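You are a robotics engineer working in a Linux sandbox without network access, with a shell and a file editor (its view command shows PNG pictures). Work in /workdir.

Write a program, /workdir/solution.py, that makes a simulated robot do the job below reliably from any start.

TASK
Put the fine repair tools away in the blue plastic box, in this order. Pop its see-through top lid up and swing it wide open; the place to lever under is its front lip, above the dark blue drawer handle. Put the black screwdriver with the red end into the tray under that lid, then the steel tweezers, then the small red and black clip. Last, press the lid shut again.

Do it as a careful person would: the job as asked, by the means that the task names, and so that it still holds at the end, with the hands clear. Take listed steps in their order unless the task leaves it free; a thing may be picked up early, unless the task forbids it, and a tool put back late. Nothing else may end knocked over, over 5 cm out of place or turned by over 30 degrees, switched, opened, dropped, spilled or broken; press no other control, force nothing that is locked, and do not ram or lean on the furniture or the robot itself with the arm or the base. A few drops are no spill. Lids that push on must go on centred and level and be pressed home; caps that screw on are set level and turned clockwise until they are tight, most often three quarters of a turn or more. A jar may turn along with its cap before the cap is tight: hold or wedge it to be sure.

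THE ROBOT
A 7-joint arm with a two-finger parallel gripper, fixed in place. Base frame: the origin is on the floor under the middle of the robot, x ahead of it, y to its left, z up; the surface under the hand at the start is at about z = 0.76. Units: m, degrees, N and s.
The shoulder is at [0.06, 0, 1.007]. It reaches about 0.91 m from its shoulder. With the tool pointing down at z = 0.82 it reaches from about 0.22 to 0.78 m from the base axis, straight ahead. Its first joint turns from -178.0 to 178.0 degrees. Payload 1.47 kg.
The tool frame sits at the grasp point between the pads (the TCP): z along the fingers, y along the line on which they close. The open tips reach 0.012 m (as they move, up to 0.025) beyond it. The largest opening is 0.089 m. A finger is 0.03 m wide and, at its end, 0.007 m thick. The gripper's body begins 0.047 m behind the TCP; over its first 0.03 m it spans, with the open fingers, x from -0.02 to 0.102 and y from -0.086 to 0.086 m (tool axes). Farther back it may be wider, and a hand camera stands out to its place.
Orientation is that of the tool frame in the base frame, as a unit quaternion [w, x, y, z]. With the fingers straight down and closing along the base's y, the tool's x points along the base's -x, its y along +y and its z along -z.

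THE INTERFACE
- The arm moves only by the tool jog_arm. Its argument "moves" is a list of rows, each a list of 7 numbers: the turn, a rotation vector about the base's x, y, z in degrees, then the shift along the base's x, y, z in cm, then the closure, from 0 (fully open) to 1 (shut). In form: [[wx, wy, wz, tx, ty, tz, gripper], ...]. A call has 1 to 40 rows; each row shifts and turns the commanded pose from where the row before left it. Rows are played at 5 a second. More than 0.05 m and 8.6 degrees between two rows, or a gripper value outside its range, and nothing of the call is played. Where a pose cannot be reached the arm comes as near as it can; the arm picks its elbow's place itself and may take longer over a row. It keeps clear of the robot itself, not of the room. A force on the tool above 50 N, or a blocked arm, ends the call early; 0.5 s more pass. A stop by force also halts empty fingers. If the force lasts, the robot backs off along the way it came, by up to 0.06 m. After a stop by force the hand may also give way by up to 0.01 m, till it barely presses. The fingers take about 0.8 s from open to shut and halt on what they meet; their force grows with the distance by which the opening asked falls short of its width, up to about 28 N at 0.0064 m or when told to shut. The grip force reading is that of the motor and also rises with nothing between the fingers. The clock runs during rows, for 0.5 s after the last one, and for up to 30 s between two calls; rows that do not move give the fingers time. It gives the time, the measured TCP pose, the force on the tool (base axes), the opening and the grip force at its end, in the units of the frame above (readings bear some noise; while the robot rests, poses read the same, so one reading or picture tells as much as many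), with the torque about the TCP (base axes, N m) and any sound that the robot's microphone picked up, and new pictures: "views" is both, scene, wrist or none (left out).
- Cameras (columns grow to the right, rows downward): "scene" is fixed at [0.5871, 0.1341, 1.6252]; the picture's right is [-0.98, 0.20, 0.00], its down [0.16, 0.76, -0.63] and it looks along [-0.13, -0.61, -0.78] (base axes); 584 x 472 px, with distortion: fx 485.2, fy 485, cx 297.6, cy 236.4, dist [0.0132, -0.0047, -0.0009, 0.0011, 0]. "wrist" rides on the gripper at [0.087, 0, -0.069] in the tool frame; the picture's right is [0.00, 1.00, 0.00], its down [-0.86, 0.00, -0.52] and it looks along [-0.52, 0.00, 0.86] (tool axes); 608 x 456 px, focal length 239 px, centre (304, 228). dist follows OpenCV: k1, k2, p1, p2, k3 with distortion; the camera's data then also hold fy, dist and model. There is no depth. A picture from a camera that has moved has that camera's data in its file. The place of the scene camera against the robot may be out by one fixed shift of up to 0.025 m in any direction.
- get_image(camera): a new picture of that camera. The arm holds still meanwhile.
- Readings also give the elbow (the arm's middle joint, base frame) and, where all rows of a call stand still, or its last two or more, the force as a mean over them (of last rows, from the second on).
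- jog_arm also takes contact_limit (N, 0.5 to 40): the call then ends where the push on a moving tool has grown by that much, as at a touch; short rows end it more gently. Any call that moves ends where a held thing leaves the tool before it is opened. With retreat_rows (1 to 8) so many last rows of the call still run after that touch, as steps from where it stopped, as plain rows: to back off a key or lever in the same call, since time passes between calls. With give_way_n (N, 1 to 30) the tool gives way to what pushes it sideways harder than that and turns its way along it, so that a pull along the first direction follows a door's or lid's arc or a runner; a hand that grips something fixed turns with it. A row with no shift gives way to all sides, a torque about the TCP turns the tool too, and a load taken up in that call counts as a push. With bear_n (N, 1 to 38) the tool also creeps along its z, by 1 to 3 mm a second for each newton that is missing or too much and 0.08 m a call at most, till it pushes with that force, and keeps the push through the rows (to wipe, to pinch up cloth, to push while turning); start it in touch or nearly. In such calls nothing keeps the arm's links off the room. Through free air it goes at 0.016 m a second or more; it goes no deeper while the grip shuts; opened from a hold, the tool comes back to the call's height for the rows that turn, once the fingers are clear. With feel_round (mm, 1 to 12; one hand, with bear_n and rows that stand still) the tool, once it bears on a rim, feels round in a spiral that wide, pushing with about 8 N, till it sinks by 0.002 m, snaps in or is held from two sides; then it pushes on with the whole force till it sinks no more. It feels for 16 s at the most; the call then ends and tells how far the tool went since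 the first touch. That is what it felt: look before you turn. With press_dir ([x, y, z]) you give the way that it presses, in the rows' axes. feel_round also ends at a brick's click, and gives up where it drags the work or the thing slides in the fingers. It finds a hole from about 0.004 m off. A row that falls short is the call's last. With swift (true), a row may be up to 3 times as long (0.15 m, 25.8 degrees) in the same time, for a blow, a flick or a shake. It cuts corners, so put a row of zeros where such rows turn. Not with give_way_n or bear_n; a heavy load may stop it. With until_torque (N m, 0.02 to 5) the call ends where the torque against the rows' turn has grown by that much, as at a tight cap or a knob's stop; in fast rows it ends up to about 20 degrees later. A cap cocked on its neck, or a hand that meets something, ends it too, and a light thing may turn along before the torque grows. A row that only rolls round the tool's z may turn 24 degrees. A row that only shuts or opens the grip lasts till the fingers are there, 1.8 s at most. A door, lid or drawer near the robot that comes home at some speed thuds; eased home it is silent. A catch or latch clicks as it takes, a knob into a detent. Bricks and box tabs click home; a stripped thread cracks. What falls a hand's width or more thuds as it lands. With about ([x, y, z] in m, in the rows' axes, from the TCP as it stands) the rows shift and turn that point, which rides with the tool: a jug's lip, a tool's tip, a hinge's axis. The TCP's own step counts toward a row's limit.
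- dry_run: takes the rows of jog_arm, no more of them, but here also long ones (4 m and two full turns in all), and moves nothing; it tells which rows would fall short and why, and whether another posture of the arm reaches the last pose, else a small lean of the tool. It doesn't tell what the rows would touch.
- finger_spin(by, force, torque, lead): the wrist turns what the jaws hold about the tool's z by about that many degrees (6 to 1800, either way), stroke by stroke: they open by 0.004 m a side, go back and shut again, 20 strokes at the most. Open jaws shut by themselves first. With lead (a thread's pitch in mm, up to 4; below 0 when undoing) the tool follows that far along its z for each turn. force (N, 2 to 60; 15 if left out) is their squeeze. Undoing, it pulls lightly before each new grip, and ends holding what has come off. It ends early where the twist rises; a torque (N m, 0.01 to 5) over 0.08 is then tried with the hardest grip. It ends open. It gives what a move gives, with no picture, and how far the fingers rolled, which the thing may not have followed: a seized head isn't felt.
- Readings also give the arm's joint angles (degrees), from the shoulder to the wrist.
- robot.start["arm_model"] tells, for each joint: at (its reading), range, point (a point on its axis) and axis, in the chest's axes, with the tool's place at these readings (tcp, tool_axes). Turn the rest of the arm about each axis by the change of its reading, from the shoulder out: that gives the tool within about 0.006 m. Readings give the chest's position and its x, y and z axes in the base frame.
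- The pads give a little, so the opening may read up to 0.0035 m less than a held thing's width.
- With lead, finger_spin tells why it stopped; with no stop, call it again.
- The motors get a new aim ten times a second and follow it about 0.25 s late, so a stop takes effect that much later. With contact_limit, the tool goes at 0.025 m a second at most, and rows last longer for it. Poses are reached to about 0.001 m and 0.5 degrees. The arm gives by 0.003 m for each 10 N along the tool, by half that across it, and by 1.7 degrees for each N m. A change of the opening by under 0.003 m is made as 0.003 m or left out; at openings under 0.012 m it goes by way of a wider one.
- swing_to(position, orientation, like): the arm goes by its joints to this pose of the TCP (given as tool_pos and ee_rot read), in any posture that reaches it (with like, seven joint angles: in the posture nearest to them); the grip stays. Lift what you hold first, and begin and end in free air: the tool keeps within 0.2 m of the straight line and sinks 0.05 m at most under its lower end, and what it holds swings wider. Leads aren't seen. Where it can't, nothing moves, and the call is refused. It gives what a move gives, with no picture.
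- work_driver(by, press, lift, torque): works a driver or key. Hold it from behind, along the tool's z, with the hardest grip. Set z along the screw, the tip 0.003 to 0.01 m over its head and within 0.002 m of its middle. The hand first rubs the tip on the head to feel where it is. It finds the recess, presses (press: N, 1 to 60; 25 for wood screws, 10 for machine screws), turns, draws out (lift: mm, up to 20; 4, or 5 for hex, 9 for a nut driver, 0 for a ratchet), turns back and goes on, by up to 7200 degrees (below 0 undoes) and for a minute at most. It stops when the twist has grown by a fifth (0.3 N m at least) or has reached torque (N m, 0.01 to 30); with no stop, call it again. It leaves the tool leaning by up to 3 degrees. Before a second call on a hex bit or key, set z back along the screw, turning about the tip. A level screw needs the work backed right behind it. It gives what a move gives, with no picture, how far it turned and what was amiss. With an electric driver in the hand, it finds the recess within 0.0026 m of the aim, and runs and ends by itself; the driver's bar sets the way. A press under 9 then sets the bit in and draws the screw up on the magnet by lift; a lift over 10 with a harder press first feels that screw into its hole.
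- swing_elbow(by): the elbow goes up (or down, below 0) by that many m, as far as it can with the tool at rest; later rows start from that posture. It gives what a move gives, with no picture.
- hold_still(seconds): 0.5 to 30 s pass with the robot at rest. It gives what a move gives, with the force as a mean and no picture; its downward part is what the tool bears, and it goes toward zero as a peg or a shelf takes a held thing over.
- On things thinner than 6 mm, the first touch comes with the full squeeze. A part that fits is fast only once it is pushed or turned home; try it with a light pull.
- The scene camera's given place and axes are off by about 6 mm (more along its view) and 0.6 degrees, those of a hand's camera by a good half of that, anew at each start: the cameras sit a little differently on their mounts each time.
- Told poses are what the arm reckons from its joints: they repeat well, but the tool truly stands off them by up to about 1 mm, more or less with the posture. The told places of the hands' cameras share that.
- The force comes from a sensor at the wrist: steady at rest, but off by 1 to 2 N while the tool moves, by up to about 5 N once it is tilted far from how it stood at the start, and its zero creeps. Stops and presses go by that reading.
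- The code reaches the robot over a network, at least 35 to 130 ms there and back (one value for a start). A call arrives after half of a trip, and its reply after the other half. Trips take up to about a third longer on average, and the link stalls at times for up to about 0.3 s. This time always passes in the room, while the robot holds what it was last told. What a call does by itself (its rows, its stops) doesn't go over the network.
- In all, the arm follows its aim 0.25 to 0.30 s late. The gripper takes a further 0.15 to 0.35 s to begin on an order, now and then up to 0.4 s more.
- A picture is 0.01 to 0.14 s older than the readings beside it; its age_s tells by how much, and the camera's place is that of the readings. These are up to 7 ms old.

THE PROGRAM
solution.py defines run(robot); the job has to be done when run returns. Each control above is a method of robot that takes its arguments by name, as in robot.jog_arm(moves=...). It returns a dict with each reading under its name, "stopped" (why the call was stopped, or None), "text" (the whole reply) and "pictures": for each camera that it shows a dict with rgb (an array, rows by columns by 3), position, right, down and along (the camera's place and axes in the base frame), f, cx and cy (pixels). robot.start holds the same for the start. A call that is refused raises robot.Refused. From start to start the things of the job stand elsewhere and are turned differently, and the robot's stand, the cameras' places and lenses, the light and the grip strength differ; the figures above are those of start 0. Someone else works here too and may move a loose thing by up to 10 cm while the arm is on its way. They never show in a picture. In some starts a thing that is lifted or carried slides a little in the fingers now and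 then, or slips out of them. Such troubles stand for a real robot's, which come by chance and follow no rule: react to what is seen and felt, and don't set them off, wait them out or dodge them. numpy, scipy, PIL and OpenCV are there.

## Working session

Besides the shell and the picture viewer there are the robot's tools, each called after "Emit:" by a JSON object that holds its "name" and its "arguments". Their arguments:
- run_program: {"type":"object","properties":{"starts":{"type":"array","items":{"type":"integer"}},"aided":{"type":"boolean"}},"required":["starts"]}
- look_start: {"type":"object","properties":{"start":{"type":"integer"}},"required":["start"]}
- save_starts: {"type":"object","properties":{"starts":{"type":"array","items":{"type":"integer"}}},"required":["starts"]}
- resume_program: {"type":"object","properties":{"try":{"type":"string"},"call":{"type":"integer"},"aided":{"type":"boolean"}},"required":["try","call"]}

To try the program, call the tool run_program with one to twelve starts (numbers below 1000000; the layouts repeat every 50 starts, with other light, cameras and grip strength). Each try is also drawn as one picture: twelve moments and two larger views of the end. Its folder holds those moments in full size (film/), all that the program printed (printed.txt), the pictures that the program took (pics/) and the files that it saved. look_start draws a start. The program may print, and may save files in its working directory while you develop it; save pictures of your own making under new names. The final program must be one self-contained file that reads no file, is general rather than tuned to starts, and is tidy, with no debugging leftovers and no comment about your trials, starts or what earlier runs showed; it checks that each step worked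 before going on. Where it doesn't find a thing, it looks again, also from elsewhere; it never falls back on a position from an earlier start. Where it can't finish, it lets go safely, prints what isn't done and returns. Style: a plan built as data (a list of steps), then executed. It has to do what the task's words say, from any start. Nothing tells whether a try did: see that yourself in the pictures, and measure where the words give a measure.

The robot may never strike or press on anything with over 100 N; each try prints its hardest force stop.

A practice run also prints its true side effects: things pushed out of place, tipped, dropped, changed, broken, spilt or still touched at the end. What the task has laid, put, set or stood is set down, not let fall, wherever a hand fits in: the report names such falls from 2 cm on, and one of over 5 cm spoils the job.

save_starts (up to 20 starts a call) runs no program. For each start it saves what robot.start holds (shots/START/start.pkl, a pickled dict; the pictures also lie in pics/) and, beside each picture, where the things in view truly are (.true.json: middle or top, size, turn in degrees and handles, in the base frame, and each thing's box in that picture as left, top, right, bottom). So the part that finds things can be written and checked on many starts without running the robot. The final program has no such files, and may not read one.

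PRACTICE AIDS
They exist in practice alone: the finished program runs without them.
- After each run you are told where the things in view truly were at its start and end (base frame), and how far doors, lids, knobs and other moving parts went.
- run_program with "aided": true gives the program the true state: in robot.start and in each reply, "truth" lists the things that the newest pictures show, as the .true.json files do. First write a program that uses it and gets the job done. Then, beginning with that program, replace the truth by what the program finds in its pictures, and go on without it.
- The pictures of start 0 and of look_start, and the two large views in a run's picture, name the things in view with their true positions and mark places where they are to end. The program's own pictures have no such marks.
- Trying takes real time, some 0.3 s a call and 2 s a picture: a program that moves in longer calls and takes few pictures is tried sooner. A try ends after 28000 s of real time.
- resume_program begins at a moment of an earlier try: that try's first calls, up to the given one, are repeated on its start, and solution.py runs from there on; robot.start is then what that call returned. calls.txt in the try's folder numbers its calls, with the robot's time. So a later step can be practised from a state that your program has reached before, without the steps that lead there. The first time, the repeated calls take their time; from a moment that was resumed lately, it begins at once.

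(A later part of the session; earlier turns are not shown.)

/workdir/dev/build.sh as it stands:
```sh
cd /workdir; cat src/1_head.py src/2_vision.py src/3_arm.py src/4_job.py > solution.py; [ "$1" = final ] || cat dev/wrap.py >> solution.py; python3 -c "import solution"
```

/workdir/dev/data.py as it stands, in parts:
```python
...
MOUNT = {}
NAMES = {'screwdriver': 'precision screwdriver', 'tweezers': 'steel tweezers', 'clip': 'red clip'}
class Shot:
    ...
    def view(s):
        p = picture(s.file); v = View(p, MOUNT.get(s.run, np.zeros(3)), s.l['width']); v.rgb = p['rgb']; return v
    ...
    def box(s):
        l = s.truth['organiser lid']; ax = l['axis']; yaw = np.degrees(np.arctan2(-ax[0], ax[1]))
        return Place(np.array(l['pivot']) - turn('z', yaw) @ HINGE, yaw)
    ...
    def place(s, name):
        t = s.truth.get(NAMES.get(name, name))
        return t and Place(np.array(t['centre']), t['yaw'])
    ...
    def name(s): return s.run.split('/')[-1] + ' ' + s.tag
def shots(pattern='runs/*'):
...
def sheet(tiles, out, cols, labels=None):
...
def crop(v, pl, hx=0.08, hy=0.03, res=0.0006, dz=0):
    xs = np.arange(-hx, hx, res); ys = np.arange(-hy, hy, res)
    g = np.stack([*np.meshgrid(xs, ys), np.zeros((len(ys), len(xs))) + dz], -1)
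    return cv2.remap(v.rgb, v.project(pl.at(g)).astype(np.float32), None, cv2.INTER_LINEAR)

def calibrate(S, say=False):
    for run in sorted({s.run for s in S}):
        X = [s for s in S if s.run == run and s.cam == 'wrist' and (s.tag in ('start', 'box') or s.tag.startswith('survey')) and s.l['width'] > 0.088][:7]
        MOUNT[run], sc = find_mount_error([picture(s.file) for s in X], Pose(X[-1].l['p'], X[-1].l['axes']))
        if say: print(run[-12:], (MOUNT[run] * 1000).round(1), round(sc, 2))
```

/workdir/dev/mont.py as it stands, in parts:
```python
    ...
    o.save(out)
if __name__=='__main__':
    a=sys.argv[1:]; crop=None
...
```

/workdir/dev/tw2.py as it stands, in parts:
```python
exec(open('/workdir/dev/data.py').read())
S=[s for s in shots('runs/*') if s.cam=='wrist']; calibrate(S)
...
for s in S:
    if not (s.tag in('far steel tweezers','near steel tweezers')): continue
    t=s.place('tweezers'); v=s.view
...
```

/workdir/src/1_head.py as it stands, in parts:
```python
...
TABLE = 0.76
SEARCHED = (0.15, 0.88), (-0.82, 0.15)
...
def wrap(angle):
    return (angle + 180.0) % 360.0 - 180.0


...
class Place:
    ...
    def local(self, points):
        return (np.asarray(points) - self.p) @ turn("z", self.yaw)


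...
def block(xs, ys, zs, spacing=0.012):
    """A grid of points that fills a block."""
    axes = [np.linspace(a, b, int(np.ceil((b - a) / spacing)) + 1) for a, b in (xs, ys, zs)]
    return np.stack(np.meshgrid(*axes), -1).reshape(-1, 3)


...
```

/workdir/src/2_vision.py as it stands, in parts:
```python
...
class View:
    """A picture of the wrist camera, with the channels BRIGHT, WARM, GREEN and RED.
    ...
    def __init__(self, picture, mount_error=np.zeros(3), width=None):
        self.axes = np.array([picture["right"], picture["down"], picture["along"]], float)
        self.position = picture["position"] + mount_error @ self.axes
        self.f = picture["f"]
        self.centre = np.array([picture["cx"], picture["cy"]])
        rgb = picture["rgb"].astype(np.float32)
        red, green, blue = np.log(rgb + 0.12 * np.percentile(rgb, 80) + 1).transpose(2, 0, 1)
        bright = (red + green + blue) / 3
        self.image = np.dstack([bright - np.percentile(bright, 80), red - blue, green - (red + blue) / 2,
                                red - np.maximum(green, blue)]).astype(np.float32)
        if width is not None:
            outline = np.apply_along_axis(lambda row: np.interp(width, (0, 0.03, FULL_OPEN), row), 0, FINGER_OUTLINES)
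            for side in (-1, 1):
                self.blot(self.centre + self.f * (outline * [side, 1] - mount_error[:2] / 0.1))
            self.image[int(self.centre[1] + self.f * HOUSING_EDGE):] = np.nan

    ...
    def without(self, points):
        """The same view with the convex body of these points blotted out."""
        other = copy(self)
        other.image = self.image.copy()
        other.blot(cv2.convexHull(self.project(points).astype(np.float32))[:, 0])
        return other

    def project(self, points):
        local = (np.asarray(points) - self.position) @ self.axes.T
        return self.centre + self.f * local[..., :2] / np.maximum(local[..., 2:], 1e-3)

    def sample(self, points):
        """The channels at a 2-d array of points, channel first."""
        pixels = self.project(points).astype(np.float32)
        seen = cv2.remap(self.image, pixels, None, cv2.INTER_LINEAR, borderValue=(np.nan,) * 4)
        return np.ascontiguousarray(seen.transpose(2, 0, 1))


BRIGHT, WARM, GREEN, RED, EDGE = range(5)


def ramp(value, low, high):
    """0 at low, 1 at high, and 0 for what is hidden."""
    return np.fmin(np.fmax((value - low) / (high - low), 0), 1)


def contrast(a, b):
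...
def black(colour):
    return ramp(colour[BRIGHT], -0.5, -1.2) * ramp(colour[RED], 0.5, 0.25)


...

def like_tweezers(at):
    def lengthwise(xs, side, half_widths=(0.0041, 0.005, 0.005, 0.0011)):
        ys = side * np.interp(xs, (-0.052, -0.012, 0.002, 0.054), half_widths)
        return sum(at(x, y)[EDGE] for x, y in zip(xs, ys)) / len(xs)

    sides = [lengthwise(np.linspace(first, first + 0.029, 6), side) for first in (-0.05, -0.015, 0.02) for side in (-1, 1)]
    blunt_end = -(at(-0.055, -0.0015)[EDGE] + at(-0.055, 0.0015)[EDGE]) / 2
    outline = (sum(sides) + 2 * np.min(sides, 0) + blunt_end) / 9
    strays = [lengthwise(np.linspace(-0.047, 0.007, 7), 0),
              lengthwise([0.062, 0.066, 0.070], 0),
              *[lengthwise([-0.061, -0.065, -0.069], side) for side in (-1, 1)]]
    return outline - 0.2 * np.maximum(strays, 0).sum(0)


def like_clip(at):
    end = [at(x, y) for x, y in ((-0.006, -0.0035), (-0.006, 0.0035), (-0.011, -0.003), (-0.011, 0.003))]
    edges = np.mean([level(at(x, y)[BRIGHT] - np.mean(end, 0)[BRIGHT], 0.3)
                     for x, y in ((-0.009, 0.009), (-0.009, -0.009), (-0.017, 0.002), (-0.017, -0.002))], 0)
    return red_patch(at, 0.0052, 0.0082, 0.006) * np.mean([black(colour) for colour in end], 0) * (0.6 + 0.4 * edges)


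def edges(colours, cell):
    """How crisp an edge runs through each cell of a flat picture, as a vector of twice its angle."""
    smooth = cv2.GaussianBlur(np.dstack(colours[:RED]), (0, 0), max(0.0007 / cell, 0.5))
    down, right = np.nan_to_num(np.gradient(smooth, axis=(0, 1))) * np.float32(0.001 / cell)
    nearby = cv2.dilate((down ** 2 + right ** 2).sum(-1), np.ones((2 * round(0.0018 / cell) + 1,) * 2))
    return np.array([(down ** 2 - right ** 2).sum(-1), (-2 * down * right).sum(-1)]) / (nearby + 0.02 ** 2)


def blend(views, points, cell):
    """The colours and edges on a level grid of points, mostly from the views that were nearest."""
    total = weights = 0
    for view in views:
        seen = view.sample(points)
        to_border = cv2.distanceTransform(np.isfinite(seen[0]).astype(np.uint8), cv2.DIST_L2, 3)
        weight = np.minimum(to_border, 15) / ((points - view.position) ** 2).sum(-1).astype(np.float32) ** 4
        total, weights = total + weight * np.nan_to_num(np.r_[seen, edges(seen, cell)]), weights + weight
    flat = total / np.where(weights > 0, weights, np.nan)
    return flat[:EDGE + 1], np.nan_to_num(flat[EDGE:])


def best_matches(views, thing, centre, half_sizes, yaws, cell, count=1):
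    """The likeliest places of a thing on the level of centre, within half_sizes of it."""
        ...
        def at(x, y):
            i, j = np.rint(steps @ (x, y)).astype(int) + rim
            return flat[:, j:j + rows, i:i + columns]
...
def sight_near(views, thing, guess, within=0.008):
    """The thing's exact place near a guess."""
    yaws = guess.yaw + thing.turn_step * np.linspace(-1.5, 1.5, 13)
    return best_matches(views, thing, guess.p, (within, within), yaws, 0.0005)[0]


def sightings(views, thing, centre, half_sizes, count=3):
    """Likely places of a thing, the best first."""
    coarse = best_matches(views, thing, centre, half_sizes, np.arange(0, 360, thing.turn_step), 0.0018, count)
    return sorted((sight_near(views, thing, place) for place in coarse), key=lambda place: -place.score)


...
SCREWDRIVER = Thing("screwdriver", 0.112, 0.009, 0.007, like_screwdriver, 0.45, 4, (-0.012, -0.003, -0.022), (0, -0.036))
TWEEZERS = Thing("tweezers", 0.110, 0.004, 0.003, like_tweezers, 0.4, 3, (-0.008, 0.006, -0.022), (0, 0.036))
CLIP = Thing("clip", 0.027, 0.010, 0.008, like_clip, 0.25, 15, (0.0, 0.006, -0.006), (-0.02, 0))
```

View /workdir/v/a.png

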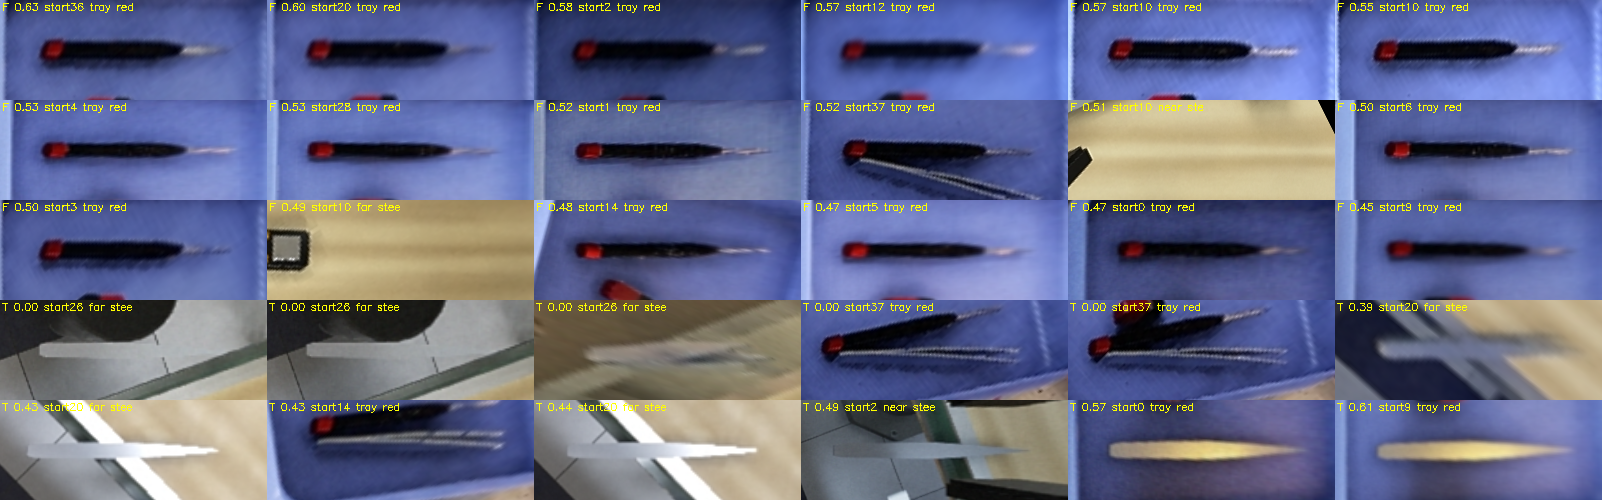

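```bash
cd /workdir && cat > dev/tw3.py <<'E'
exec(open('/workdir/dev/data.py').read())
import time
P=dict(soft=0.002,noise=0.012,reach=0.0018,sig=0.0007,wend=2,wmin=2,wstray=0.2)
def edges(colours, cell):
    c=np.dstack(colours[:RED])
    smooth = cv2.GaussianBlur(c, (0, 0), max(P['sig'] / cell, 0.5))
    if P['soft']: smooth=smooth-cv2.GaussianBlur(c, (0, 0), P['soft'] / cell)
    down, right = np.nan_to_num(np.gradient(smooth, axis=(0, 1))) * np.float32(0.001 / cell)
    nearby = cv2.dilate((down ** 2 + right ** 2).sum(-1), np.ones((2 * round(P['reach'] / cell) + 1,) * 2))
    return np.array([(down ** 2 - right ** 2).sum(-1), (-2 * down * right).sum(-1)]) / (nearby + P['noise'] ** 2)
def like(at):
    def lengthwise(xs, side, half_widths=(0.0041, 0.005, 0.005, 0.0011)):
        ys = side * np.interp(xs, (-0.052, -0.012, 0.002, 0.054), half_widths)
        return sum(at(x, y)[EDGE] for x, y in zip(xs, ys)) / len(xs)
    sides = [lengthwise(np.linspace(first, first + 0.029, 6), side) for first in (-0.05, -0.015, 0.02) for side in (-1, 1)]
    blunt_end = -(at(-0.055, -0.0015)[EDGE] + at(-0.055, 0.0015)[EDGE]) / 2
    outline = (sum(sides) + P['wmin'] * np.min(sides, 0) + P['wend']*blunt_end) / (6+P['wmin']+P['wend'])
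    strays = [lengthwise(np.linspace(-0.047, 0.007, 7), 0),
              lengthwise([0.062, 0.066, 0.070], 0),
              *[lengthwise([-0.061, -0.065, -0.069], side) for side in (-1, 1)]]
    dark=np.mean([black(at(x,0)) for x in (-0.03,-0.015,0,0.015)],0)
    return (outline - P['wstray'] * np.maximum(strays, 0).sum(0))*(1-0.6*dark)
TW=replace(TWEEZERS,likeness=like)
S=[s for s in shots('runs/*') if s.cam=='wrist']; calibrate(S)
C=[]
def hide(s): return s.view.without(s.box.at(block((-.091,.087),(-.077,.077),(0,.1),1)))
for s in S:
    t=s.place('tweezers')
    if t is None or t.p[2]>0.77 or s.tag not in('far steel tweezers','near steel tweezers'): continue
    if any(c[0].run==s.run and np.linalg.norm(c[0].l['p']-s.l['p'])<0.01 for c in C): continue
    v=hide(s); vis=np.isfinite(v.sample(t.at([[[-.055,0,0],[0,0,0],[.055,0,0]]]))[0]).sum()==3 and np.linalg.norm(v.position-t.p)<0.28
    C.append((s,v,t,vis))
def close(show=False):
    T=[];F=[];E=[]
    for s,v,t,vis in C:
        c=sightings([v],TW,np.r_[(v.position[:2]+s.l['p'][:2])/2,TABLE],(0.11,0.11),4)
        fa=[p for p in c if np.linalg.norm((p.p-t.p)[:2])>0.035]
        if fa: F.append((fa[0].score,s,v,fa[0]))
        if vis:
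            p=sight_near([v],TW,t); T.append((p.score,s,v,p)); E.append([*t.local(p.p)[:2]*1000,wrap(p.yaw-t.yaw)])
    T.sort(key=lambda r:r[0]); F.sort(key=lambda r:-r[0])
    print(P,'\n   T',np.round([r[0] for r in T[:9]],2),'med',round(T[len(T)//2][0],2),'F',np.round([r[0] for r in F[:7]],2),'err',np.abs(E).max(0).round(1),flush=True)
    if show: sheet([crop(r[2],r[3],dz=.003) for r in F[:12]+T[:12]],'v/a.png',6,[f'{r[0]:.2f} {r[1].name[4:20]}' for r in F[:12]+T[:12]])
if __name__=='__main__':
  P0=dict(P)
  for k,a in enumerate(sys.argv[1:]):
    P.update(P0); P.update(eval('dict('+a+')')); close(show=(a==''))
E
(python3 dev/tw3.py "" "soft=0" "noise=0.006" "soft=0.0014,noise=0.008" > /tmp/o1 &  python3 dev/tw3.py "noise=0.02" "reach=0.0012" "wstray=0.4" "sig=0.0005" > /tmp/o2; wait); cat /tmp/o1 /tmp/o2
```

```text
{'soft': 0.002, 'noise': 0.012, 'reach': 0.0018, 'sig': 0.0007, 'wend': 2, 'wmin': 2, 'wstray': 0.2} 
   T [0.31 0.33 0.34 0.38 0.4  0.45 0.48 0.49 0.52] med 0.64 F [0.43 0.42 0.37 0.33 0.33 0.33 0.33] err [3.1 1.8 1.5]
{'soft': 0, 'noise': 0.012, 'reach': 0.0018, 'sig': 0.0007, 'wend': 2, 'wmin': 2, 'wstray': 0.2} 
   T [0.36 0.44 0.53 0.58 0.62 0.64 0.64 0.64 0.65] med 0.71 F [0.55 0.53 0.52 0.51 0.49 0.48 0.48] err [2.7 1.8 1.5]
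{'soft': 0.002, 'noise': 0.006, 'reach': 0.0018, 'sig': 0.0007, 'wend': 2, 'wmin': 2, 'wstray': 0.2} 
   T [0.32 0.32 0.34 0.39 0.4  0.45 0.48 0.49 0.53] med 0.64 F [0.43 0.43 0.38 0.36 0.35 0.35 0.34] err [5.1 1.8 1.5]
{'soft': 0.0014, 'noise': 0.008, 'reach': 0.0018, 'sig': 0.0007, 'wend': 2, 'wmin': 2, 'wstray': 0.2} 
   T [0.3  0.33 0.38 0.42 0.46 0.52 0.53 0.53 0.54] med 0.61 F [0.37 0.36 0.34 0.33 0.32 0.32 0.32] err [3.1 1.8 1.5]
{'soft': 0.002, 'noise': 0.02, 'reach': 0.0018, 'sig': 0.0007, 'wend': 2, 'wmin': 2, 'wstray': 0.2} 
   T [0.3  0.32 0.33 0.36 0.4  0.44 0.48 0.48 0.51] med 0.62 F [0.43 0.4  0.36 0.33 0.32 0.32 0.31] err [3.1 1.8 1.5]
{'soft': 0.002, 'noise': 0.012, 'reach': 0.0012, 'sig': 0.0007, 'wend': 2, 'wmin': 2, 'wstray': 0.2} 
   T [0.33 0.38 0.39 0.39 0.4  0.47 0.52 0.53 0.57] med 0.68 F [0.49 0.46 0.46 0.45 0.44 0.41 0.41] err [4.6 1.8 1.5]
{'soft': 0.002, 'noise': 0.012, 'reach': 0.0018, 'sig': 0.0007, 'wend': 2, 'wmin': 2, 'wstray': 0.4} 
   T [0.28 0.31 0.33 0.33 0.37 0.44 0.47 0.48 0.51] med 0.61 F [0.36 0.35 0.33 0.33 0.32 0.32 0.32] err [5.1 1.8 1.5]
{'soft': 0.002, 'noise': 0.012, 'reach': 0.0018, 'sig': 0.0005, 'wend': 2, 'wmin': 2, 'wstray': 0.2} 
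   T [0.31 0.32 0.33 0.36 0.38 0.42 0.43 0.48 0.48] med 0.58 F [0.39 0.37 0.35 0.32 0.32 0.32 0.31] err [3.1 1.5 1.5]
```

View /workdir/v/a.png

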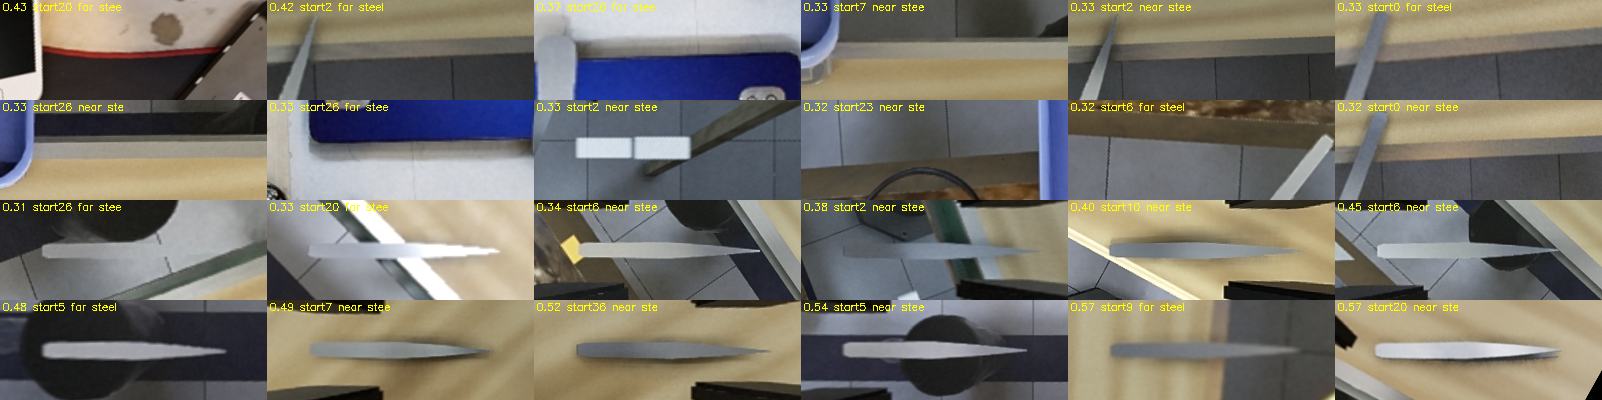

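```bash
cd /workdir && python3 - <<'E'
p='src/2_vision.py'; s=open(p).read()
s=s.replace('''                                red - np.maximum(green, blue)]).astype(np.float32)
''','''                                red - np.maximum(green, blue)]).astype(np.float32)
        self.whole = self.image.copy()
''')
s=s.replace('''    def sample(self, points):
        """The channels at a 2-d array of points, channel first."""
        pixels = self.project(points).astype(np.float32)
        seen = cv2.remap(self.image, pixels, None, cv2.INTER_LINEAR, borderValue=(np.nan,) * 4)
        return np.ascontiguousarray(seen.transpose(2, 0, 1))
''','''    def sample(self, points):
        """The channels at a 2-d array of points, channel first."""
        pixels = self.project(points).astype(np.float32)
        seen = cv2.remap(self.image, pixels, None, cv2.INTER_LINEAR, borderValue=(np.nan,) * 4)
        return np.ascontiguousarray(seen.transpose(2, 0, 1))

    def edges(self, grid, cell):
        """How crisp an edge runs through each point of a level grid, as a vector of twice its angle."""
        pixels = self.project(grid).astype(np.float32)
        flat = cv2.remap(self.whole[..., :RED], pixels, None, cv2.INTER_CUBIC, borderMode=cv2.BORDER_REPLICATE)
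        fine, soft = (cv2.GaussianBlur(flat, (0, 0), blur / cell) for blur in (0.0007, 0.002))
        down, right = np.gradient(fine - soft, 1000 * cell, axis=(0, 1))
        nearby = cv2.dilate((down ** 2 + right ** 2).sum(-1), np.ones((2 * round(0.0018 / cell) + 1,) * 2))
        return np.array([(down ** 2 - right ** 2).sum(-1), (-2 * down * right).sum(-1)]) / (nearby + 0.012 ** 2)
''')
a=s.index('def edges(colours'); b=s.index('def blend')
s=s[:a]+s[b:]
s=s.replace('np.r_[seen, edges(seen, cell)]','np.r_[seen, view.edges(points, cell)]')
open(p,'w').write(s)
p='dev/tw3.py'; s=open(p).read()
a=s.index('def edges'); b=s.index('def like')
s=s[:a]+'''def edges(self, grid, cell):
        pixels = self.project(grid).astype(np.float32)
        flat = cv2.remap(self.whole[..., :RED], pixels, None, cv2.INTER_CUBIC, borderMode=cv2.BORDER_REPLICATE)
        fine, soft = (cv2.GaussianBlur(flat, (0, 0), blur / cell) for blur in (P['sig'], P['soft']))
        down, right = np.gradient(fine - P['k']*soft, 1000 * cell, axis=(0, 1))
        nearby = cv2.dilate((down ** 2 + right ** 2).sum(-1), np.ones((2 * round(P['reach'] / cell) + 1,) * 2))
        return np.array([(down ** 2 - right ** 2).sum(-1), (-2 * down * right).sum(-1)]) / (nearby + P['noise'] ** 2)
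View.edges=edges
FEAT=[None]
'''+s[b:]
s=s.replace("P=dict(","P=dict(k=1,").replace("    return (outline -","    FEAT[0]=[*sides,blunt_end,*strays,dark]\n    return (outline -")
s=s.replace("    if show: sheet","""    if show:
        for r in F[:10]+T[:10]:
            best_matches([r[2]],TW,r[3].p,(0,0),[r[3].yaw],0.0005); print(f'{r[0]:.2f} {r[1].name[4:18]:15}',' '.join(f'{float(x.ravel()[0]):5.2f}' for x in FEAT[0]))
    if show: sheet""")
open(p,'w').write(s)
E
(python3 dev/tw3.py ""  "k=0.7" "soft=0.0014,noise=0.008" > /tmp/o1 &  python3 dev/tw3.py "soft=0.003" "sig=0.0009" "k=0.85,wstray=0.35" > /tmp/o2; wait); cat /tmp/o1 /tmp/o2
```

```text
{'k': 1, 'soft': 0.002, 'noise': 0.012, 'reach': 0.0018, 'sig': 0.0007, 'wend': 2, 'wmin': 2, 'wstray': 0.2} 
   T [0.32 0.32 0.46 0.46 0.53 0.55 0.56 0.56 0.57] med 0.65 F [0.42 0.39 0.37 0.36 0.35 0.33 0.33] err [2.7 1.8 1.5]
0.42 start20 far st   0.06  0.51  0.09  0.90  0.30  0.83  0.92  0.22  0.01 -0.02 -0.03  0.00
0.39 start2 far ste   0.69  0.28  0.36  0.50  0.19  0.64  0.71  0.05  0.08  0.14 -0.05  0.00
0.37 start26 far st   0.22  0.80  0.35  0.28  0.13  0.67  0.82  0.25  0.03  0.03 -0.07  0.00
0.36 start9 far ste   0.51  0.62  0.64  0.59  0.00  0.00  0.73  0.11  0.00 -0.23 -0.01  0.00
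0.35 start5 far ste   0.13  0.01  0.70 -0.01  0.74  0.02  0.96 -0.02  0.00  0.00  0.00  0.00
0.33 start7 near st   0.60  0.52  0.67  0.65  0.23  0.21  0.04  0.02 -0.01  0.00  0.00  0.00
0.33 start0 near st   0.47  0.89  0.72  0.65  0.19  0.17 -0.00  0.02  0.05  0.00  0.00  0.00
0.33 start26 near s   0.96  0.27  0.74  0.65  0.16  0.21 -0.00  0.01 -0.03  0.00  0.00  0.00
0.33 start2 near st   0.76  0.19  0.40  0.64  0.09  0.50  0.48  0.11  0.08  0.03 -0.05  0.00
0.32 start0 far ste   0.51  0.35  0.21  0.25  0.29  0.26  0.67  0.09  0.11  0.02 -0.11  0.00
0.32 start20 far st   0.32  0.35  0.29  0.28  0.59  0.24  0.41  0.01  0.02  0.05  0.03  0.00
0.32 start26 far st   0.61  0.60  0.44  0.25  0.07  0.05  0.66  0.01  0.05 -0.05  0.03  0.00
0.46 start2 near st   0.25  0.47  0.68  0.57  0.56  0.44  0.67  0.06 -0.05  0.03  0.02  0.00
0.46 start5 far ste   0.39  0.46  0.66  0.22  0.72  0.32  0.71  0.00 -0.14 -0.02 -0.06  0.00
0.53 start6 near st   0.44  0.63  0.79  0.78  0.52  0.71  0.26  0.00 -0.13  0.00 -0.06  0.00
0.55 start5 near st   0.79  0.47  0.48  0.86  0.58  0.49  0.55  0.00 -0.04  0.07 -0.05  0.00
0.56 start2 far ste   0.74  0.60  0.67  0.66  0.37  0.40  0.90  0.02 -0.06  0.14  0.02  0.00
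0.56 start9 far ste   0.81  0.81  0.61  0.63  0.55  0.82  0.80  0.05  0.61 -0.05 -0.05  0.00
0.57 start6 near st   0.74  0.67  0.66  0.34  0.86  0.67  0.61  0.00  0.03 -0.13  0.04  0.00
0.58 start0 far ste   0.53  0.53  0.61  0.77  0.56  0.58  0.76  0.03 -0.25 -0.01  0.13  0.00
{'k': 0.7, 'soft': 0.002, 'noise': 0.012, 'reach': 0.0018, 'sig': 0.0007, 'wend': 2, 'wmin': 2, 'wstray': 0.2} 
   T [0.35 0.36 0.5  0.53 0.58 0.6  0.6  0.6  0.61] med 0.68 F [0.42 0.42 0.38 0.36 0.35 0.35 0.35] err [2.2 1.8 1.5]
{'k': 1, 'soft': 0.0014, 'noise': 0.008, 'reach': 0.0018, 'sig': 0.0007, 'wend': 2, 'wmin': 2, 'wstray': 0.2} 
   T [0.29 0.33 0.4  0.45 0.47 0.5  0.52 0.52 0.52] med 0.6 F [0.38 0.37 0.36 0.35 0.34 0.33 0.33] err [4.  1.8 1.5]
{'k': 1, 'soft': 0.003, 'noise': 0.012, 'reach': 0.0018, 'sig': 0.0007, 'wend': 2, 'wmin': 2, 'wstray': 0.2} 
   T [0.29 0.33 0.45 0.53 0.56 0.56 0.59 0.59 0.6 ] med 0.68 F [0.45 0.45 0.39 0.37 0.36 0.35 0.35] err [2.7 1.8 1.5]
{'k': 1, 'soft': 0.002, 'noise': 0.012, 'reach': 0.0018, 'sig': 0.0009, 'wend': 2, 'wmin': 2, 'wstray': 0.2} 
   T [0.29 0.34 0.43 0.52 0.55 0.56 0.58 0.59 0.61] med 0.67 F [0.44 0.44 0.38 0.36 0.36 0.35 0.34] err [2.7 1.8 1.5]
{'k': 0.85, 'soft': 0.002, 'noise': 0.012, 'reach': 0.0018, 'sig': 0.0007, 'wend': 2, 'wmin': 2, 'wstray': 0.35} 
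   T [0.32 0.33 0.47 0.5  0.54 0.55 0.55 0.56 0.57] med 0.65 F [0.38 0.37 0.35 0.33 0.33 0.33 0.32] err [2.7 1.8 1.5]
```

```bash
cd /workdir && python3 - <<'E'
p='src/2_vision.py'; s=open(p).read()
s=s.replace("        self.whole = self.image.copy()\n","        self.plain = rgb / np.float32(np.percentile(rgb, 80))\n").replace("self.whole[..., :RED]","self.plain")
open(p,'w').write(s)
p='dev/tw3.py'; s=open(p).read()
s=s.replace("self.whole[..., :RED]","self.plain").replace("P=dict(k=1,","P=dict(k=0.7,gm=0,")
s=s.replace("    strays = [","    if P['gm']: outline=np.prod(np.maximum([*sides,blunt_end],P['gm']),0)**(1/7)\n    strays = [")
open(p,'w').write(s)
E
(python3 dev/tw3.py ""  "gm=0.05" "gm=0.05,noise=0.02" "gm=0.05,k=0.4,noise=0.02" > /tmp/o1 &  python3 dev/tw3.py "noise=0.025" "reach=0.0012" "gm=0.05,wstray=0.4" "gm=0.05,reach=0.0012"  > /tmp/o2; wait); cat /tmp/o1 /tmp/o2
```

```text
{'k': 0.7, 'gm': 0, 'soft': 0.002, 'noise': 0.012, 'reach': 0.0018, 'sig': 0.0007, 'wend': 2, 'wmin': 2, 'wstray': 0.2} 
   T [0.38 0.39 0.51 0.54 0.54 0.55 0.56 0.56 0.57] med 0.64 F [0.41 0.41 0.39 0.39 0.39 0.38 0.36] err [5.5 1.5 1.5]
0.41 start2 far ste   0.53  0.14  0.53  0.81  0.21  0.37  0.72  0.02  0.05  0.02 -0.10  0.00
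0.41 start26 far st   0.54  0.12  0.56  0.14  0.20  0.44  0.94  0.01  0.00 -0.22 -0.09  0.00
0.39 start20 far st   0.04  0.41  0.12  0.89  0.18  0.77  0.94  0.22 -0.00 -0.01 -0.04  0.00
0.39 start9 far ste   0.81  0.52  0.66  0.62  0.00  0.00  0.69  0.05  0.00 -0.25 -0.01  0.00
0.39 start37 far st   0.23  0.29  0.68  0.17  0.39  0.13  0.86 -0.01 -0.06 -0.26 -0.29  0.00
0.38 start9 near st   0.41  0.42  0.15  0.38  0.22  0.31  0.83 -0.07 -0.05 -0.15 -0.09  0.00
0.36 start10 near s   0.49  0.49  0.47  0.41  0.51  0.53 -0.00  0.01  0.04  0.00  0.00  0.00
0.35 start23 far st   0.43  0.30  0.44  0.43  0.51  0.36  0.26 -0.01  0.05 -0.06 -0.26  0.00
0.35 start5 far ste   0.06  0.03  0.75  0.07  0.80 -0.02  0.96 -0.04  0.04  0.00  0.00  0.00
0.34 start2 near st   0.15  0.74  0.05  0.59  0.10  0.11  0.92 -0.11 -0.00  0.01 -0.12  0.13
0.38 start26 far st   0.71  0.66  0.45  0.30  0.07  0.11  0.78  0.02  0.05 -0.01  0.06  0.00
0.39 start20 far st   0.39  0.46  0.30  0.38  0.66  0.32  0.52  0.01  0.03  0.08 -0.06  0.00
0.51 start2 near st   0.30  0.54  0.79  0.68  0.60  0.46  0.68  0.08 -0.11  0.01 -0.01  0.00
0.54 start37 near s   0.78  0.78  0.62  0.69  0.51  0.53  0.48  0.01 -0.04 -0.04  0.22  0.02
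0.54 start10 far st   0.78  0.58  0.76  0.79  0.72  0.58  0.45  0.00  0.17  0.22  0.04  0.00
0.55 start37 far st   0.62  0.74  0.73  0.76  0.57  0.56  0.63  0.01 -0.01 -0.05  0.39  0.00
0.56 start6 near st   0.57  0.67  0.81  0.79  0.56  0.72  0.17 -0.00 -0.12 -0.00 -0.09  0.00
0.56 start7 far ste   0.57  0.53  0.72  0.66  0.56  0.76  0.44  0.06 -0.08 -0.02 -0.11  0.00
0.57 start10 near s   0.72  0.65  0.89  0.67  0.68  0.63  0.40  0.02 -0.02  0.25  0.02  0.00
0.57 start20 near s   0.78  0.77  0.82  0.88  0.76  0.85 -0.04  0.12  0.05  0.09  0.01  0.00
{'k': 0.7, 'gm': 0.05, 'soft': 0.002, 'noise': 0.012, 'reach': 0.0018, 'sig': 0.0007, 'wend': 2, 'wmin': 2, 'wstray': 0.2} 
   T [0.31 0.4  0.54 0.56 0.57 0.57 0.57 0.59 0.59] med 0.66 F [0.4  0.37 0.35 0.34 0.34 0.34 0.34] err [5.5 1.5 1.5]
{'k': 0.7, 'gm': 0.05, 'soft': 0.002, 'noise': 0.02, 'reach': 0.0018, 'sig': 0.0007, 'wend': 2, 'wmin': 2, 'wstray': 0.2} 
   T [0.3  0.39 0.52 0.56 0.56 0.57 0.57 0.58 0.58] med 0.66 F [0.39 0.33 0.33 0.33 0.32 0.3  0.3 ] err [5.5 1.5 1.5]
{'k': 0.4, 'gm': 0.05, 'soft': 0.002, 'noise': 0.02, 'reach': 0.0018, 'sig': 0.0007, 'wend': 2, 'wmin': 2, 'wstray': 0.2} 
   T [0.32 0.42 0.54 0.54 0.59 0.59 0.61 0.61 0.62] med 0.68 F [0.42 0.38 0.37 0.37 0.36 0.36 0.35] err [5.5 1.5 1.5]
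{'k': 0.7, 'gm': 0, 'soft': 0.002, 'noise': 0.025, 'reach': 0.0018, 'sig': 0.0007, 'wend': 2, 'wmin': 2, 'wstray': 0.2} 
   T [0.36 0.39 0.48 0.54 0.54 0.55 0.55 0.55 0.55] med 0.62 F [0.4  0.39 0.39 0.36 0.36 0.34 0.33] err [5.5 1.5 1.5]
{'k': 0.7, 'gm': 0, 'soft': 0.002, 'noise': 0.012, 'reach': 0.0012, 'sig': 0.0007, 'wend': 2, 'wmin': 2, 'wstray': 0.2} 
   T [0.37 0.46 0.56 0.57 0.58 0.59 0.59 0.59 0.61] med 0.69 F [0.49 0.44 0.44 0.43 0.43 0.42 0.41] err [4.5 1.5 1.5]
{'k': 0.7, 'gm': 0.05, 'soft': 0.002, 'noise': 0.012, 'reach': 0.0018, 'sig': 0.0007, 'wend': 2, 'wmin': 2, 'wstray': 0.4} 
   T [0.28 0.37 0.48 0.51 0.51 0.52 0.52 0.55 0.56] med 0.63 F [0.37 0.35 0.34 0.34 0.33 0.32 0.32] err [5.6 1.5 1.5]
{'k': 0.7, 'gm': 0.05, 'soft': 0.002, 'noise': 0.012, 'reach': 0.0012, 'sig': 0.0007, 'wend': 2, 'wmin': 2, 'wstray': 0.2} 
   T [0.33 0.48 0.59 0.61 0.61 0.61 0.62 0.63 0.63] med 0.71 F [0.46 0.46 0.44 0.44 0.44 0.42 0.41] err [4.5 1.5 1.5]
```

```bash
cd /workdir && python3 - <<'E'
p='src/2_vision.py'; s=open(p).read()
s=s.replace("np.gradient(fine - soft,","np.gradient(fine - 0.7 * soft,").replace("(nearby + 0.012 ** 2)","(nearby + 0.02 ** 2)")
a=s.index('def like_tweezers'); b=s.index('def like_clip')
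s=s[:a]+'''def like_tweezers(at):
    """Bare steel takes on any colour, so only the outline counts."""
    def lengthwise(xs, side):
        ys = side * np.interp(xs, (-0.052, -0.012, 0.002, 0.054), (0.0041, 0.005, 0.005, 0.0011))
        return sum(at(x, y)[EDGE] for x, y in zip(xs, ys)) / len(xs)

    outline = [lengthwise(np.linspace(x, x + 0.029, 6), side) for x in (-0.05, -0.015, 0.02) for side in (-1, 1)]
    outline.append(np.max([-(at(x, -0.0015)[EDGE] + at(x, 0.0015)[EDGE]) / 2 for x in (-0.0542, -0.0555)], 0))
    strays = [lengthwise(np.linspace(-0.047, 0.007, 7), 0), lengthwise([0.062, 0.066, 0.070], 0),
              *[lengthwise([-0.061, -0.065, -0.069], side) for side in (-1, 1)]]
    fit = np.prod(np.maximum(outline, 0.05), 0) ** (1 / len(outline)) - 0.2 * np.maximum(strays, 0).sum(0)
    return fit * (1 - 0.6 * np.mean([black(at(x, 0)) for x in (-0.03, -0.015, 0, 0.015)], 0))


'''+s[b:]
s=s.replace('like_tweezers, 0.4, 3,','like_tweezers, 0.45, 3,')
open(p,'w').write(s)
E
cat > dev/sv.py <<'E'
exec(open('/workdir/dev/data.py').read())
import time
thing={'s':SCREWDRIVER,'t':TWEEZERS,'c':CLIP}[sys.argv[1]]
S=[s for s in shots(sys.argv[2]) if s.cam=='wrist']; calibrate(S)
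T=[];L=[]
for run in sorted({s.run for s in S}):
    X=[s for s in S if s.run==run and s.tag.startswith('survey')][:6]
    t=X[-1].place(thing.name)
    if t is None: continue
    V=[s.view.without(X[-1].box.at(block((-.091,.087),(-.077,.077),(0,.088),1))) for s in X]
    t0=time.time()
    c=sightings(V,thing,np.r_[np.mean(SEARCHED,1),TABLE],np.ptp(SEARCHED,1)/2,6)
    print(run[-12:],len(X),' '.join(f"{p.score:.2f}{'*' if np.linalg.norm((p.p-t.p)[:2])<0.02 else ' '}" for p in c),f'true {sight_near(V,thing,t).score:.2f}  {time.time()-t0:.1f}s',flush=True)
E
(python3 dev/sv.py t 'runs/00[89]*' > /tmp/o1 &  python3 dev/sv.py t 'runs/01*'  > /tmp/o2; wait); cat /tmp/o1 /tmp/o2
```

```text
s/008_start0 3 0.45  0.38* 0.37  0.32  0.31  0.24  true 0.39  13.0s
/008_start14 3 0.52* 0.40  0.38  0.37  0.34  0.32  true 0.52  15.1s
s/009_start1 3 0.44  0.39* 0.38  0.34  0.31  0.28  true 0.39  13.7s
/009_start10 3 0.39  0.38  0.36  0.31  0.30  0.25  true 0.34  14.1s
s/009_start2 3 0.55* 0.37  0.34  0.23  0.21  0.19  true 0.55  15.2s
/009_start28 3 0.44  0.33  0.30* 0.29  0.29  0.28  true 0.30  9.6s
s/009_start4 3 0.40  0.38  0.35  0.34  0.34  0.32  true 0.25  13.9s
s/009_start5 3 0.45* 0.40  0.34  0.32  0.32  0.21  true 0.46  14.7s
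s/009_start6 3 0.42  0.41* 0.34  0.29  0.28  0.25  true 0.40  11.6s
s/009_start9 3 0.38* 0.32  0.32  0.32  0.30  0.21  true 0.38  14.1s
/010_start10 6 0.31  0.27  0.26  0.25  0.22  0.18  true 0.36  20.8s
s/010_start2 6 0.59* 0.37  0.34  0.32  0.28  0.28  true 0.60  18.3s
/011_start12 6 0.52* 0.38  0.29  0.28  0.24  0.23  true 0.52  17.1s
/011_start14 6 0.54* 0.35  0.32  0.29  0.28  0.27  true 0.55  18.9s
/011_start20 6 0.55* 0.41  0.33  0.29  0.27  0.20  true 0.55  16.9s
/011_start23 6 0.49* 0.33  0.29  0.28  0.22  0.17  true 0.48  17.3s
/011_start25 6 0.60* 0.29  0.28  0.25  0.22  0.21  true 0.65  16.4s
/011_start26 6 0.65* 0.36  0.29  0.22  0.20  0.15  true 0.62  12.9s
s/011_start3 6 0.43* 0.30  0.29  0.29  0.29  0.24  true 0.42  9.9s
/011_start36 6 0.36  0.28  0.28  0.24  0.21  0.20  true 0.41  9.5s
/011_start37 6 0.34  0.30  0.28  0.27  0.23  0.23  true 0.35  9.8s
s/011_start7 6 0.45* 0.33  0.29  0.28  0.27  0.24  true 0.46  9.8s
```

```bash
cd /workdir && cat > dev/sv2.py <<'E'
exec(open('/workdir/dev/data.py').read())
S=[s for s in shots('runs/01*') if s.cam=='wrist']; calibrate(S)
T=[];L=[]
for run in ('010_start10','011_start36','011_start37','011_start3'):
    X=[s for s in S if s.run.endswith(run) and s.tag.startswith('survey')][:6]
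    t=X[-1].place('tweezers'); V=[s.view for s in X]
    t=sight_near(V,TWEEZERS,t)
    V.sort(key=lambda v:np.linalg.norm(v.position-t.p))
    for v in V[:2]:
        T.append(crop(v,t,dz=.003,res=.0005,hy=.02)); L.append(f'{run} {np.round((v.position-t.p)*100)} {sight_near([v],TWEEZERS,t).score:.2f}')
    for cell in (.0005,.0012,.0018):
        xs=np.arange(-.08,.08,cell); ys=np.arange(-.02,.02,cell)
        g=np.stack([*np.meshgrid(xs,ys),np.zeros((len(ys),len(xs)))+.003],-1)
        f=blend(V,t.at(g),cell)[1][0]
        sc=best_matches(V,TWEEZERS,t.p+.0007,(.01,.01),np.arange(0,360,3),cell)[0].score
        T.append(cv2.resize(np.dstack([np.clip(f,0,1),np.abs(f)*0.3,np.clip(-f,0,1)])*255,(320,80),interpolation=0)); L.append(f'{cell} {sc:.2f}')
sheet(T,'v/a.png',5,L)
E
python3 dev/sv2.py
```

```text
(no output)
```

View /workdir/v/a.png

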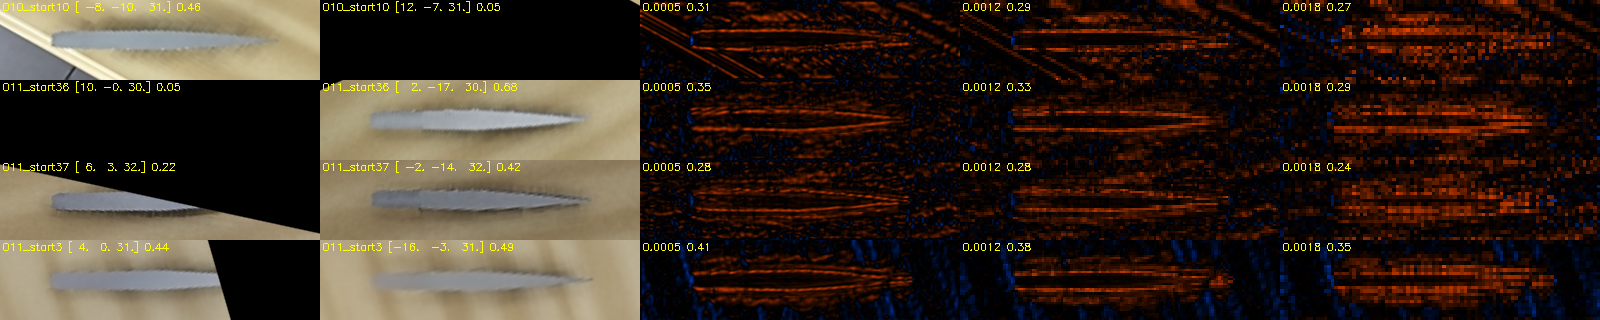

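```bash
cd /workdir && for s in 14 37; do echo == $s; grep -v '^$' runs/011_start$s/printed.txt | tail -22 | cut -c1-230 | grep -v raise_elbow; done; echo == 23; grep -v '^$' runs/011_start23/printed.txt | grep -B12 'cannot be reached' | head -14 | cut -c1-230
```

```text
== 14
 379.9 look_at_box  -> None [0.5691 -0.5707 0.760 y-2 s0.64] lid 88.0 true 90.8 [0.572, -0.57, 0.804]
       sightings clip [0.5395 -0.5794 0.829 y-169 s0.62] [0.4819 -0.6579 0.829 y0 s0.00] [0.4819 -0.6579 0.829 y0 s0.00] true [0.541, -0.58, 0.835] -170.0 tilt 0
 394.0 feel  -> True <[0.7253, -0.5515, 1.0074] h153 pitch-50 side-0 spare0.026> F[0.4, 0.2, 0.7] w0.0 j[-50, 52, 16, 56, 3, 25, -20] stopped in row 12: 
While trying to press the lid shut: the fingers did not get behind the lid.
   TROUBLE <run_path>.Trouble: the fingers did not get behind the lid <[0.7251, -0.5506, 1.0481] h153 pitch-50 side0 spare0.018> F[-0.2, -0.1, 0.0] w0.0 j[-49, 51, 15, 50, 2, 32, -19]   None
 406.5 raised_lid  -> 88.0000 0.46538725 
 406.5 look_at_box  -> None [0.5689 -0.5707 0.760 y-2 s0.64] lid 88.0 true 90.5 [0.572, -0.57, 0.804]
 420.4 feel  -> True <[0.7259, -0.55, 1.0063] h153 pitch-50 side-0 spare0.026> F[0.0, -0.2, 1.4] w0.0 j[-49, 52, 15, 55, 5, 26, -21] stopped in row 12: 
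While trying to press the lid shut: the fingers did not get behind the lid.
   TROUBLE <run_path>.Trouble: the fingers did not get behind the lid <[0.7256, -0.5503, 1.0457] h153 pitch-50 side-0 spare0.017> F[-0.3, -0.2, 0.0] w0.0 j[-48, 52, 14, 49, 4, 32, -20]   None
 432.7 raised_lid  -> 89.0000 0.46551478 
 432.7 look_at_box  -> None [0.5689 -0.5709 0.760 y-2 s0.63] lid 89.0 true 90.4 [0.572, -0.57, 0.804]
 446.4 feel  -> False <[0.7285, -0.5513, 1.0043] h153 pitch-50 side0 spare0.025> F[0.6, -0.2, 2.0] w0.0 j[-48, 52, 14, 55, 6, 25, -22]  
 459.7 feel  -> False <[0.5189, -0.5749, 0.9004] h152 pitch-25 side0 spare0.077> F[-0.1, 0.0, 0.2] w0.0 j[-65, 39, 15, 79, 3, 40, -29]  
 464.8 feel  -> True <[0.5178, -0.5743, 0.8846] h153 pitch-25 side0 spare0.079> F[-0.4, 0.4, 1.1] w0.0 j[-65, 40, 15, 80, 3, 39, -30] stopped in row 23: click
 475.3 raised_lid  -> 48.0000 0.09977248 
 475.3 look_at_box  -> None [0.5691 -0.5700 0.760 y-2 s0.42] lid 0.0 true -0.0 [0.572, -0.57, 0.804]
All three tools are in the tray and the lid is shut.
cpu 84 clock 475.3
== 37
 424.2 look_at_box  -> None [0.5733 -0.5701 0.760 y0 s0.74] lid 88.0 true 91.0 [0.575, -0.57, 0.804]
       sightings clip [0.5514 -0.5595 0.829 y-169 s0.49] [0.4861 -0.6573 0.829 y0 s0.00] [0.4861 -0.6573 0.829 y0 s0.00] true [0.552, -0.559, 0.836] -177.0 tilt 90
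 439.4 feel  -> True <[0.7286, -0.5436, 1.0062] h155 pitch-50 side-0 spare0.027> F[0.5, -0.2, 1.3] w0.0 j[-50, 52, 16, 56, 6, 26, -25] stopped in row 12: 
While trying to press the lid shut: the fingers did not get behind the lid.
   TROUBLE <run_path>.Trouble: the fingers did not get behind the lid <[0.7286, -0.5436, 1.0456] h155 pitch-50 side-0 spare0.019> F[0.4, 0.0, 0.0] w0.0 j[-49, 51, 15, 50, 6, 32, -23]   None
 452.1 raised_lid  -> 88.0000 0.6408563 
 452.1 look_at_box  -> None [0.5735 -0.5708 0.760 y0 s0.74] lid 88.0 true 90.8 [0.575, -0.57, 0.804]
 465.9 feel  -> False <[0.7289, -0.5443, 1.0059] h155 pitch-50 side0 spare0.027> F[0.7, -0.5, 2.3] w0.0 j[-49, 51, 15, 56, 8, 26, -26]  
 479.2 feel  -> False <[0.5238, -0.5764, 0.8978] h155 pitch-25 side0 spare0.071> F[0.3, 0.4, 0.2] w0.0 j[-65, 40, 15, 77, 5, 42, -34]  
 484.3 feel  -> True <[0.5226, -0.5765, 0.8844] h155 pitch-25 side-0 spare0.073> F[0.3, 0.0, 1.0] w0.0 j[-65, 41, 14, 78, 5, 40, -34] stopped in row 23: click
 494.8 raised_lid  -> 70.0000 0.0013002902 
 494.8 look_at_box  -> None [0.5733 -0.5708 0.760 y0 s0.50] lid 0.0 true -0.0 [0.575, -0.57, 0.804]
 507.7 feel  -> False <[0.6175, -0.5532, 1.0021] h155 pitch-32 side0 spare0.036> F[0.0, 0.0, -0.1] w0.0 j[-55, 42, 12, 61, 6, 48, -26]  
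 516.0 feel  -> False <[0.5242, -0.5775, 0.9015] h156 pitch-25 side-0 spare0.067> F[0.2, 0.0, 0.3] w0.0 j[-64, 40, 14, 76, 5, 43, -34]  
 521.6 feel  -> True <[0.5201, -0.5768, 0.8845] h155 pitch-26 side-0 spare0.076> F[0.1, 0.5, 0.8] w0.0 j[-65, 40, 14, 79, 6, 39, -35] stopped in row 25: 
 532.1 raised_lid  -> 68.0000 0.00450781 
 532.1 look_at_box  -> None [0.5735 -0.5708 0.760 y0 s0.50] lid 0.0 true -0.0 [0.575, -0.57, 0.804]
Not done: press the lid shut.
cpu 98 clock 532.1
== 23
 154.7 grip_for tweezers -> <[0.3751, -0.2725, 0.76] h-0 pitch-0 side0 spare0.308> [0.3831 -0.2725 0.760 y0 s0.64]
 188.0 look_closer tweezers -> [0.3811 -0.2730 0.760 y0 s0.67] true [0.383, -0.274, 0.76] 0.0 tilt 2
 190.4 grip_for tweezers -> <[0.3731, -0.273, 0.76] h-0 pitch-0 side0 spare0.309> [0.3811 -0.2730 0.760 y0 s0.67]
       near tweezers [0.3831 -0.2740 0.760 y-1 s0.71] true [0.383, -0.274, 0.76] 0.0 tilt 2
 193.7 grip_for tweezers -> <[0.3751, -0.2739, 0.76] h-1 pitch-0 side0 spare0.307> [0.3831 -0.2740 0.760 y-1 s0.71]
       near tweezers [0.3831 -0.2735 0.760 y0 s0.71] true [0.383, -0.274, 0.76] 0.0 tilt 2
 198.6 feel  -> True <[0.3746, -0.2732, 0.7603] h-1 pitch-0 side0 spare0.307> F[-0.2, 0.2, 0.3] w0.0289 j[-11, 11, -29, 140, 10, 31, 132] stopped in row 10: 
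 198.6 touch  -> 0.0003 <[0.3746, -0.2732, 0.7603] h-1 pitch-0 side0 spare0.307> F[-0.2, 0.2, 0.3] w0.0289 j[-11, 11, -29, 140, 10, 31, 132] stopped in row 10: 
       near tweezers [0.3806 -0.2735 0.760 y0 s0.71] true [0.383, -0.274, 0.76] 0.0 tilt 2
 201.9 lay_pose tweezers -> <[0.5185, -0.4328, 0.829] h-0 pitch0 side0 spare0.087> 
       near tweezers [0.4994 -0.4079 0.871 y-2 s0.43] true [0.527, -0.432, 0.87] 0.0 tilt 1
 208.0 check_load tweezers -> None load [0.4993 -0.4322 0.871 y0 s0.00] true [0.527, -0.432, 0.87] 0.0 tilt 1
While trying to put the tweezers into the tray: the tray cannot be reached.
   TROUBLE <run_path>.Trouble: the tray cannot be reached <[0.5182, -0.4322, 0.8708] h0 pitch0 side0 spare0.079> F[-0.2, 0.3, -0.5] w0.0096 j[-24, 38, -27, 80, 18, 67, 126]   None
```

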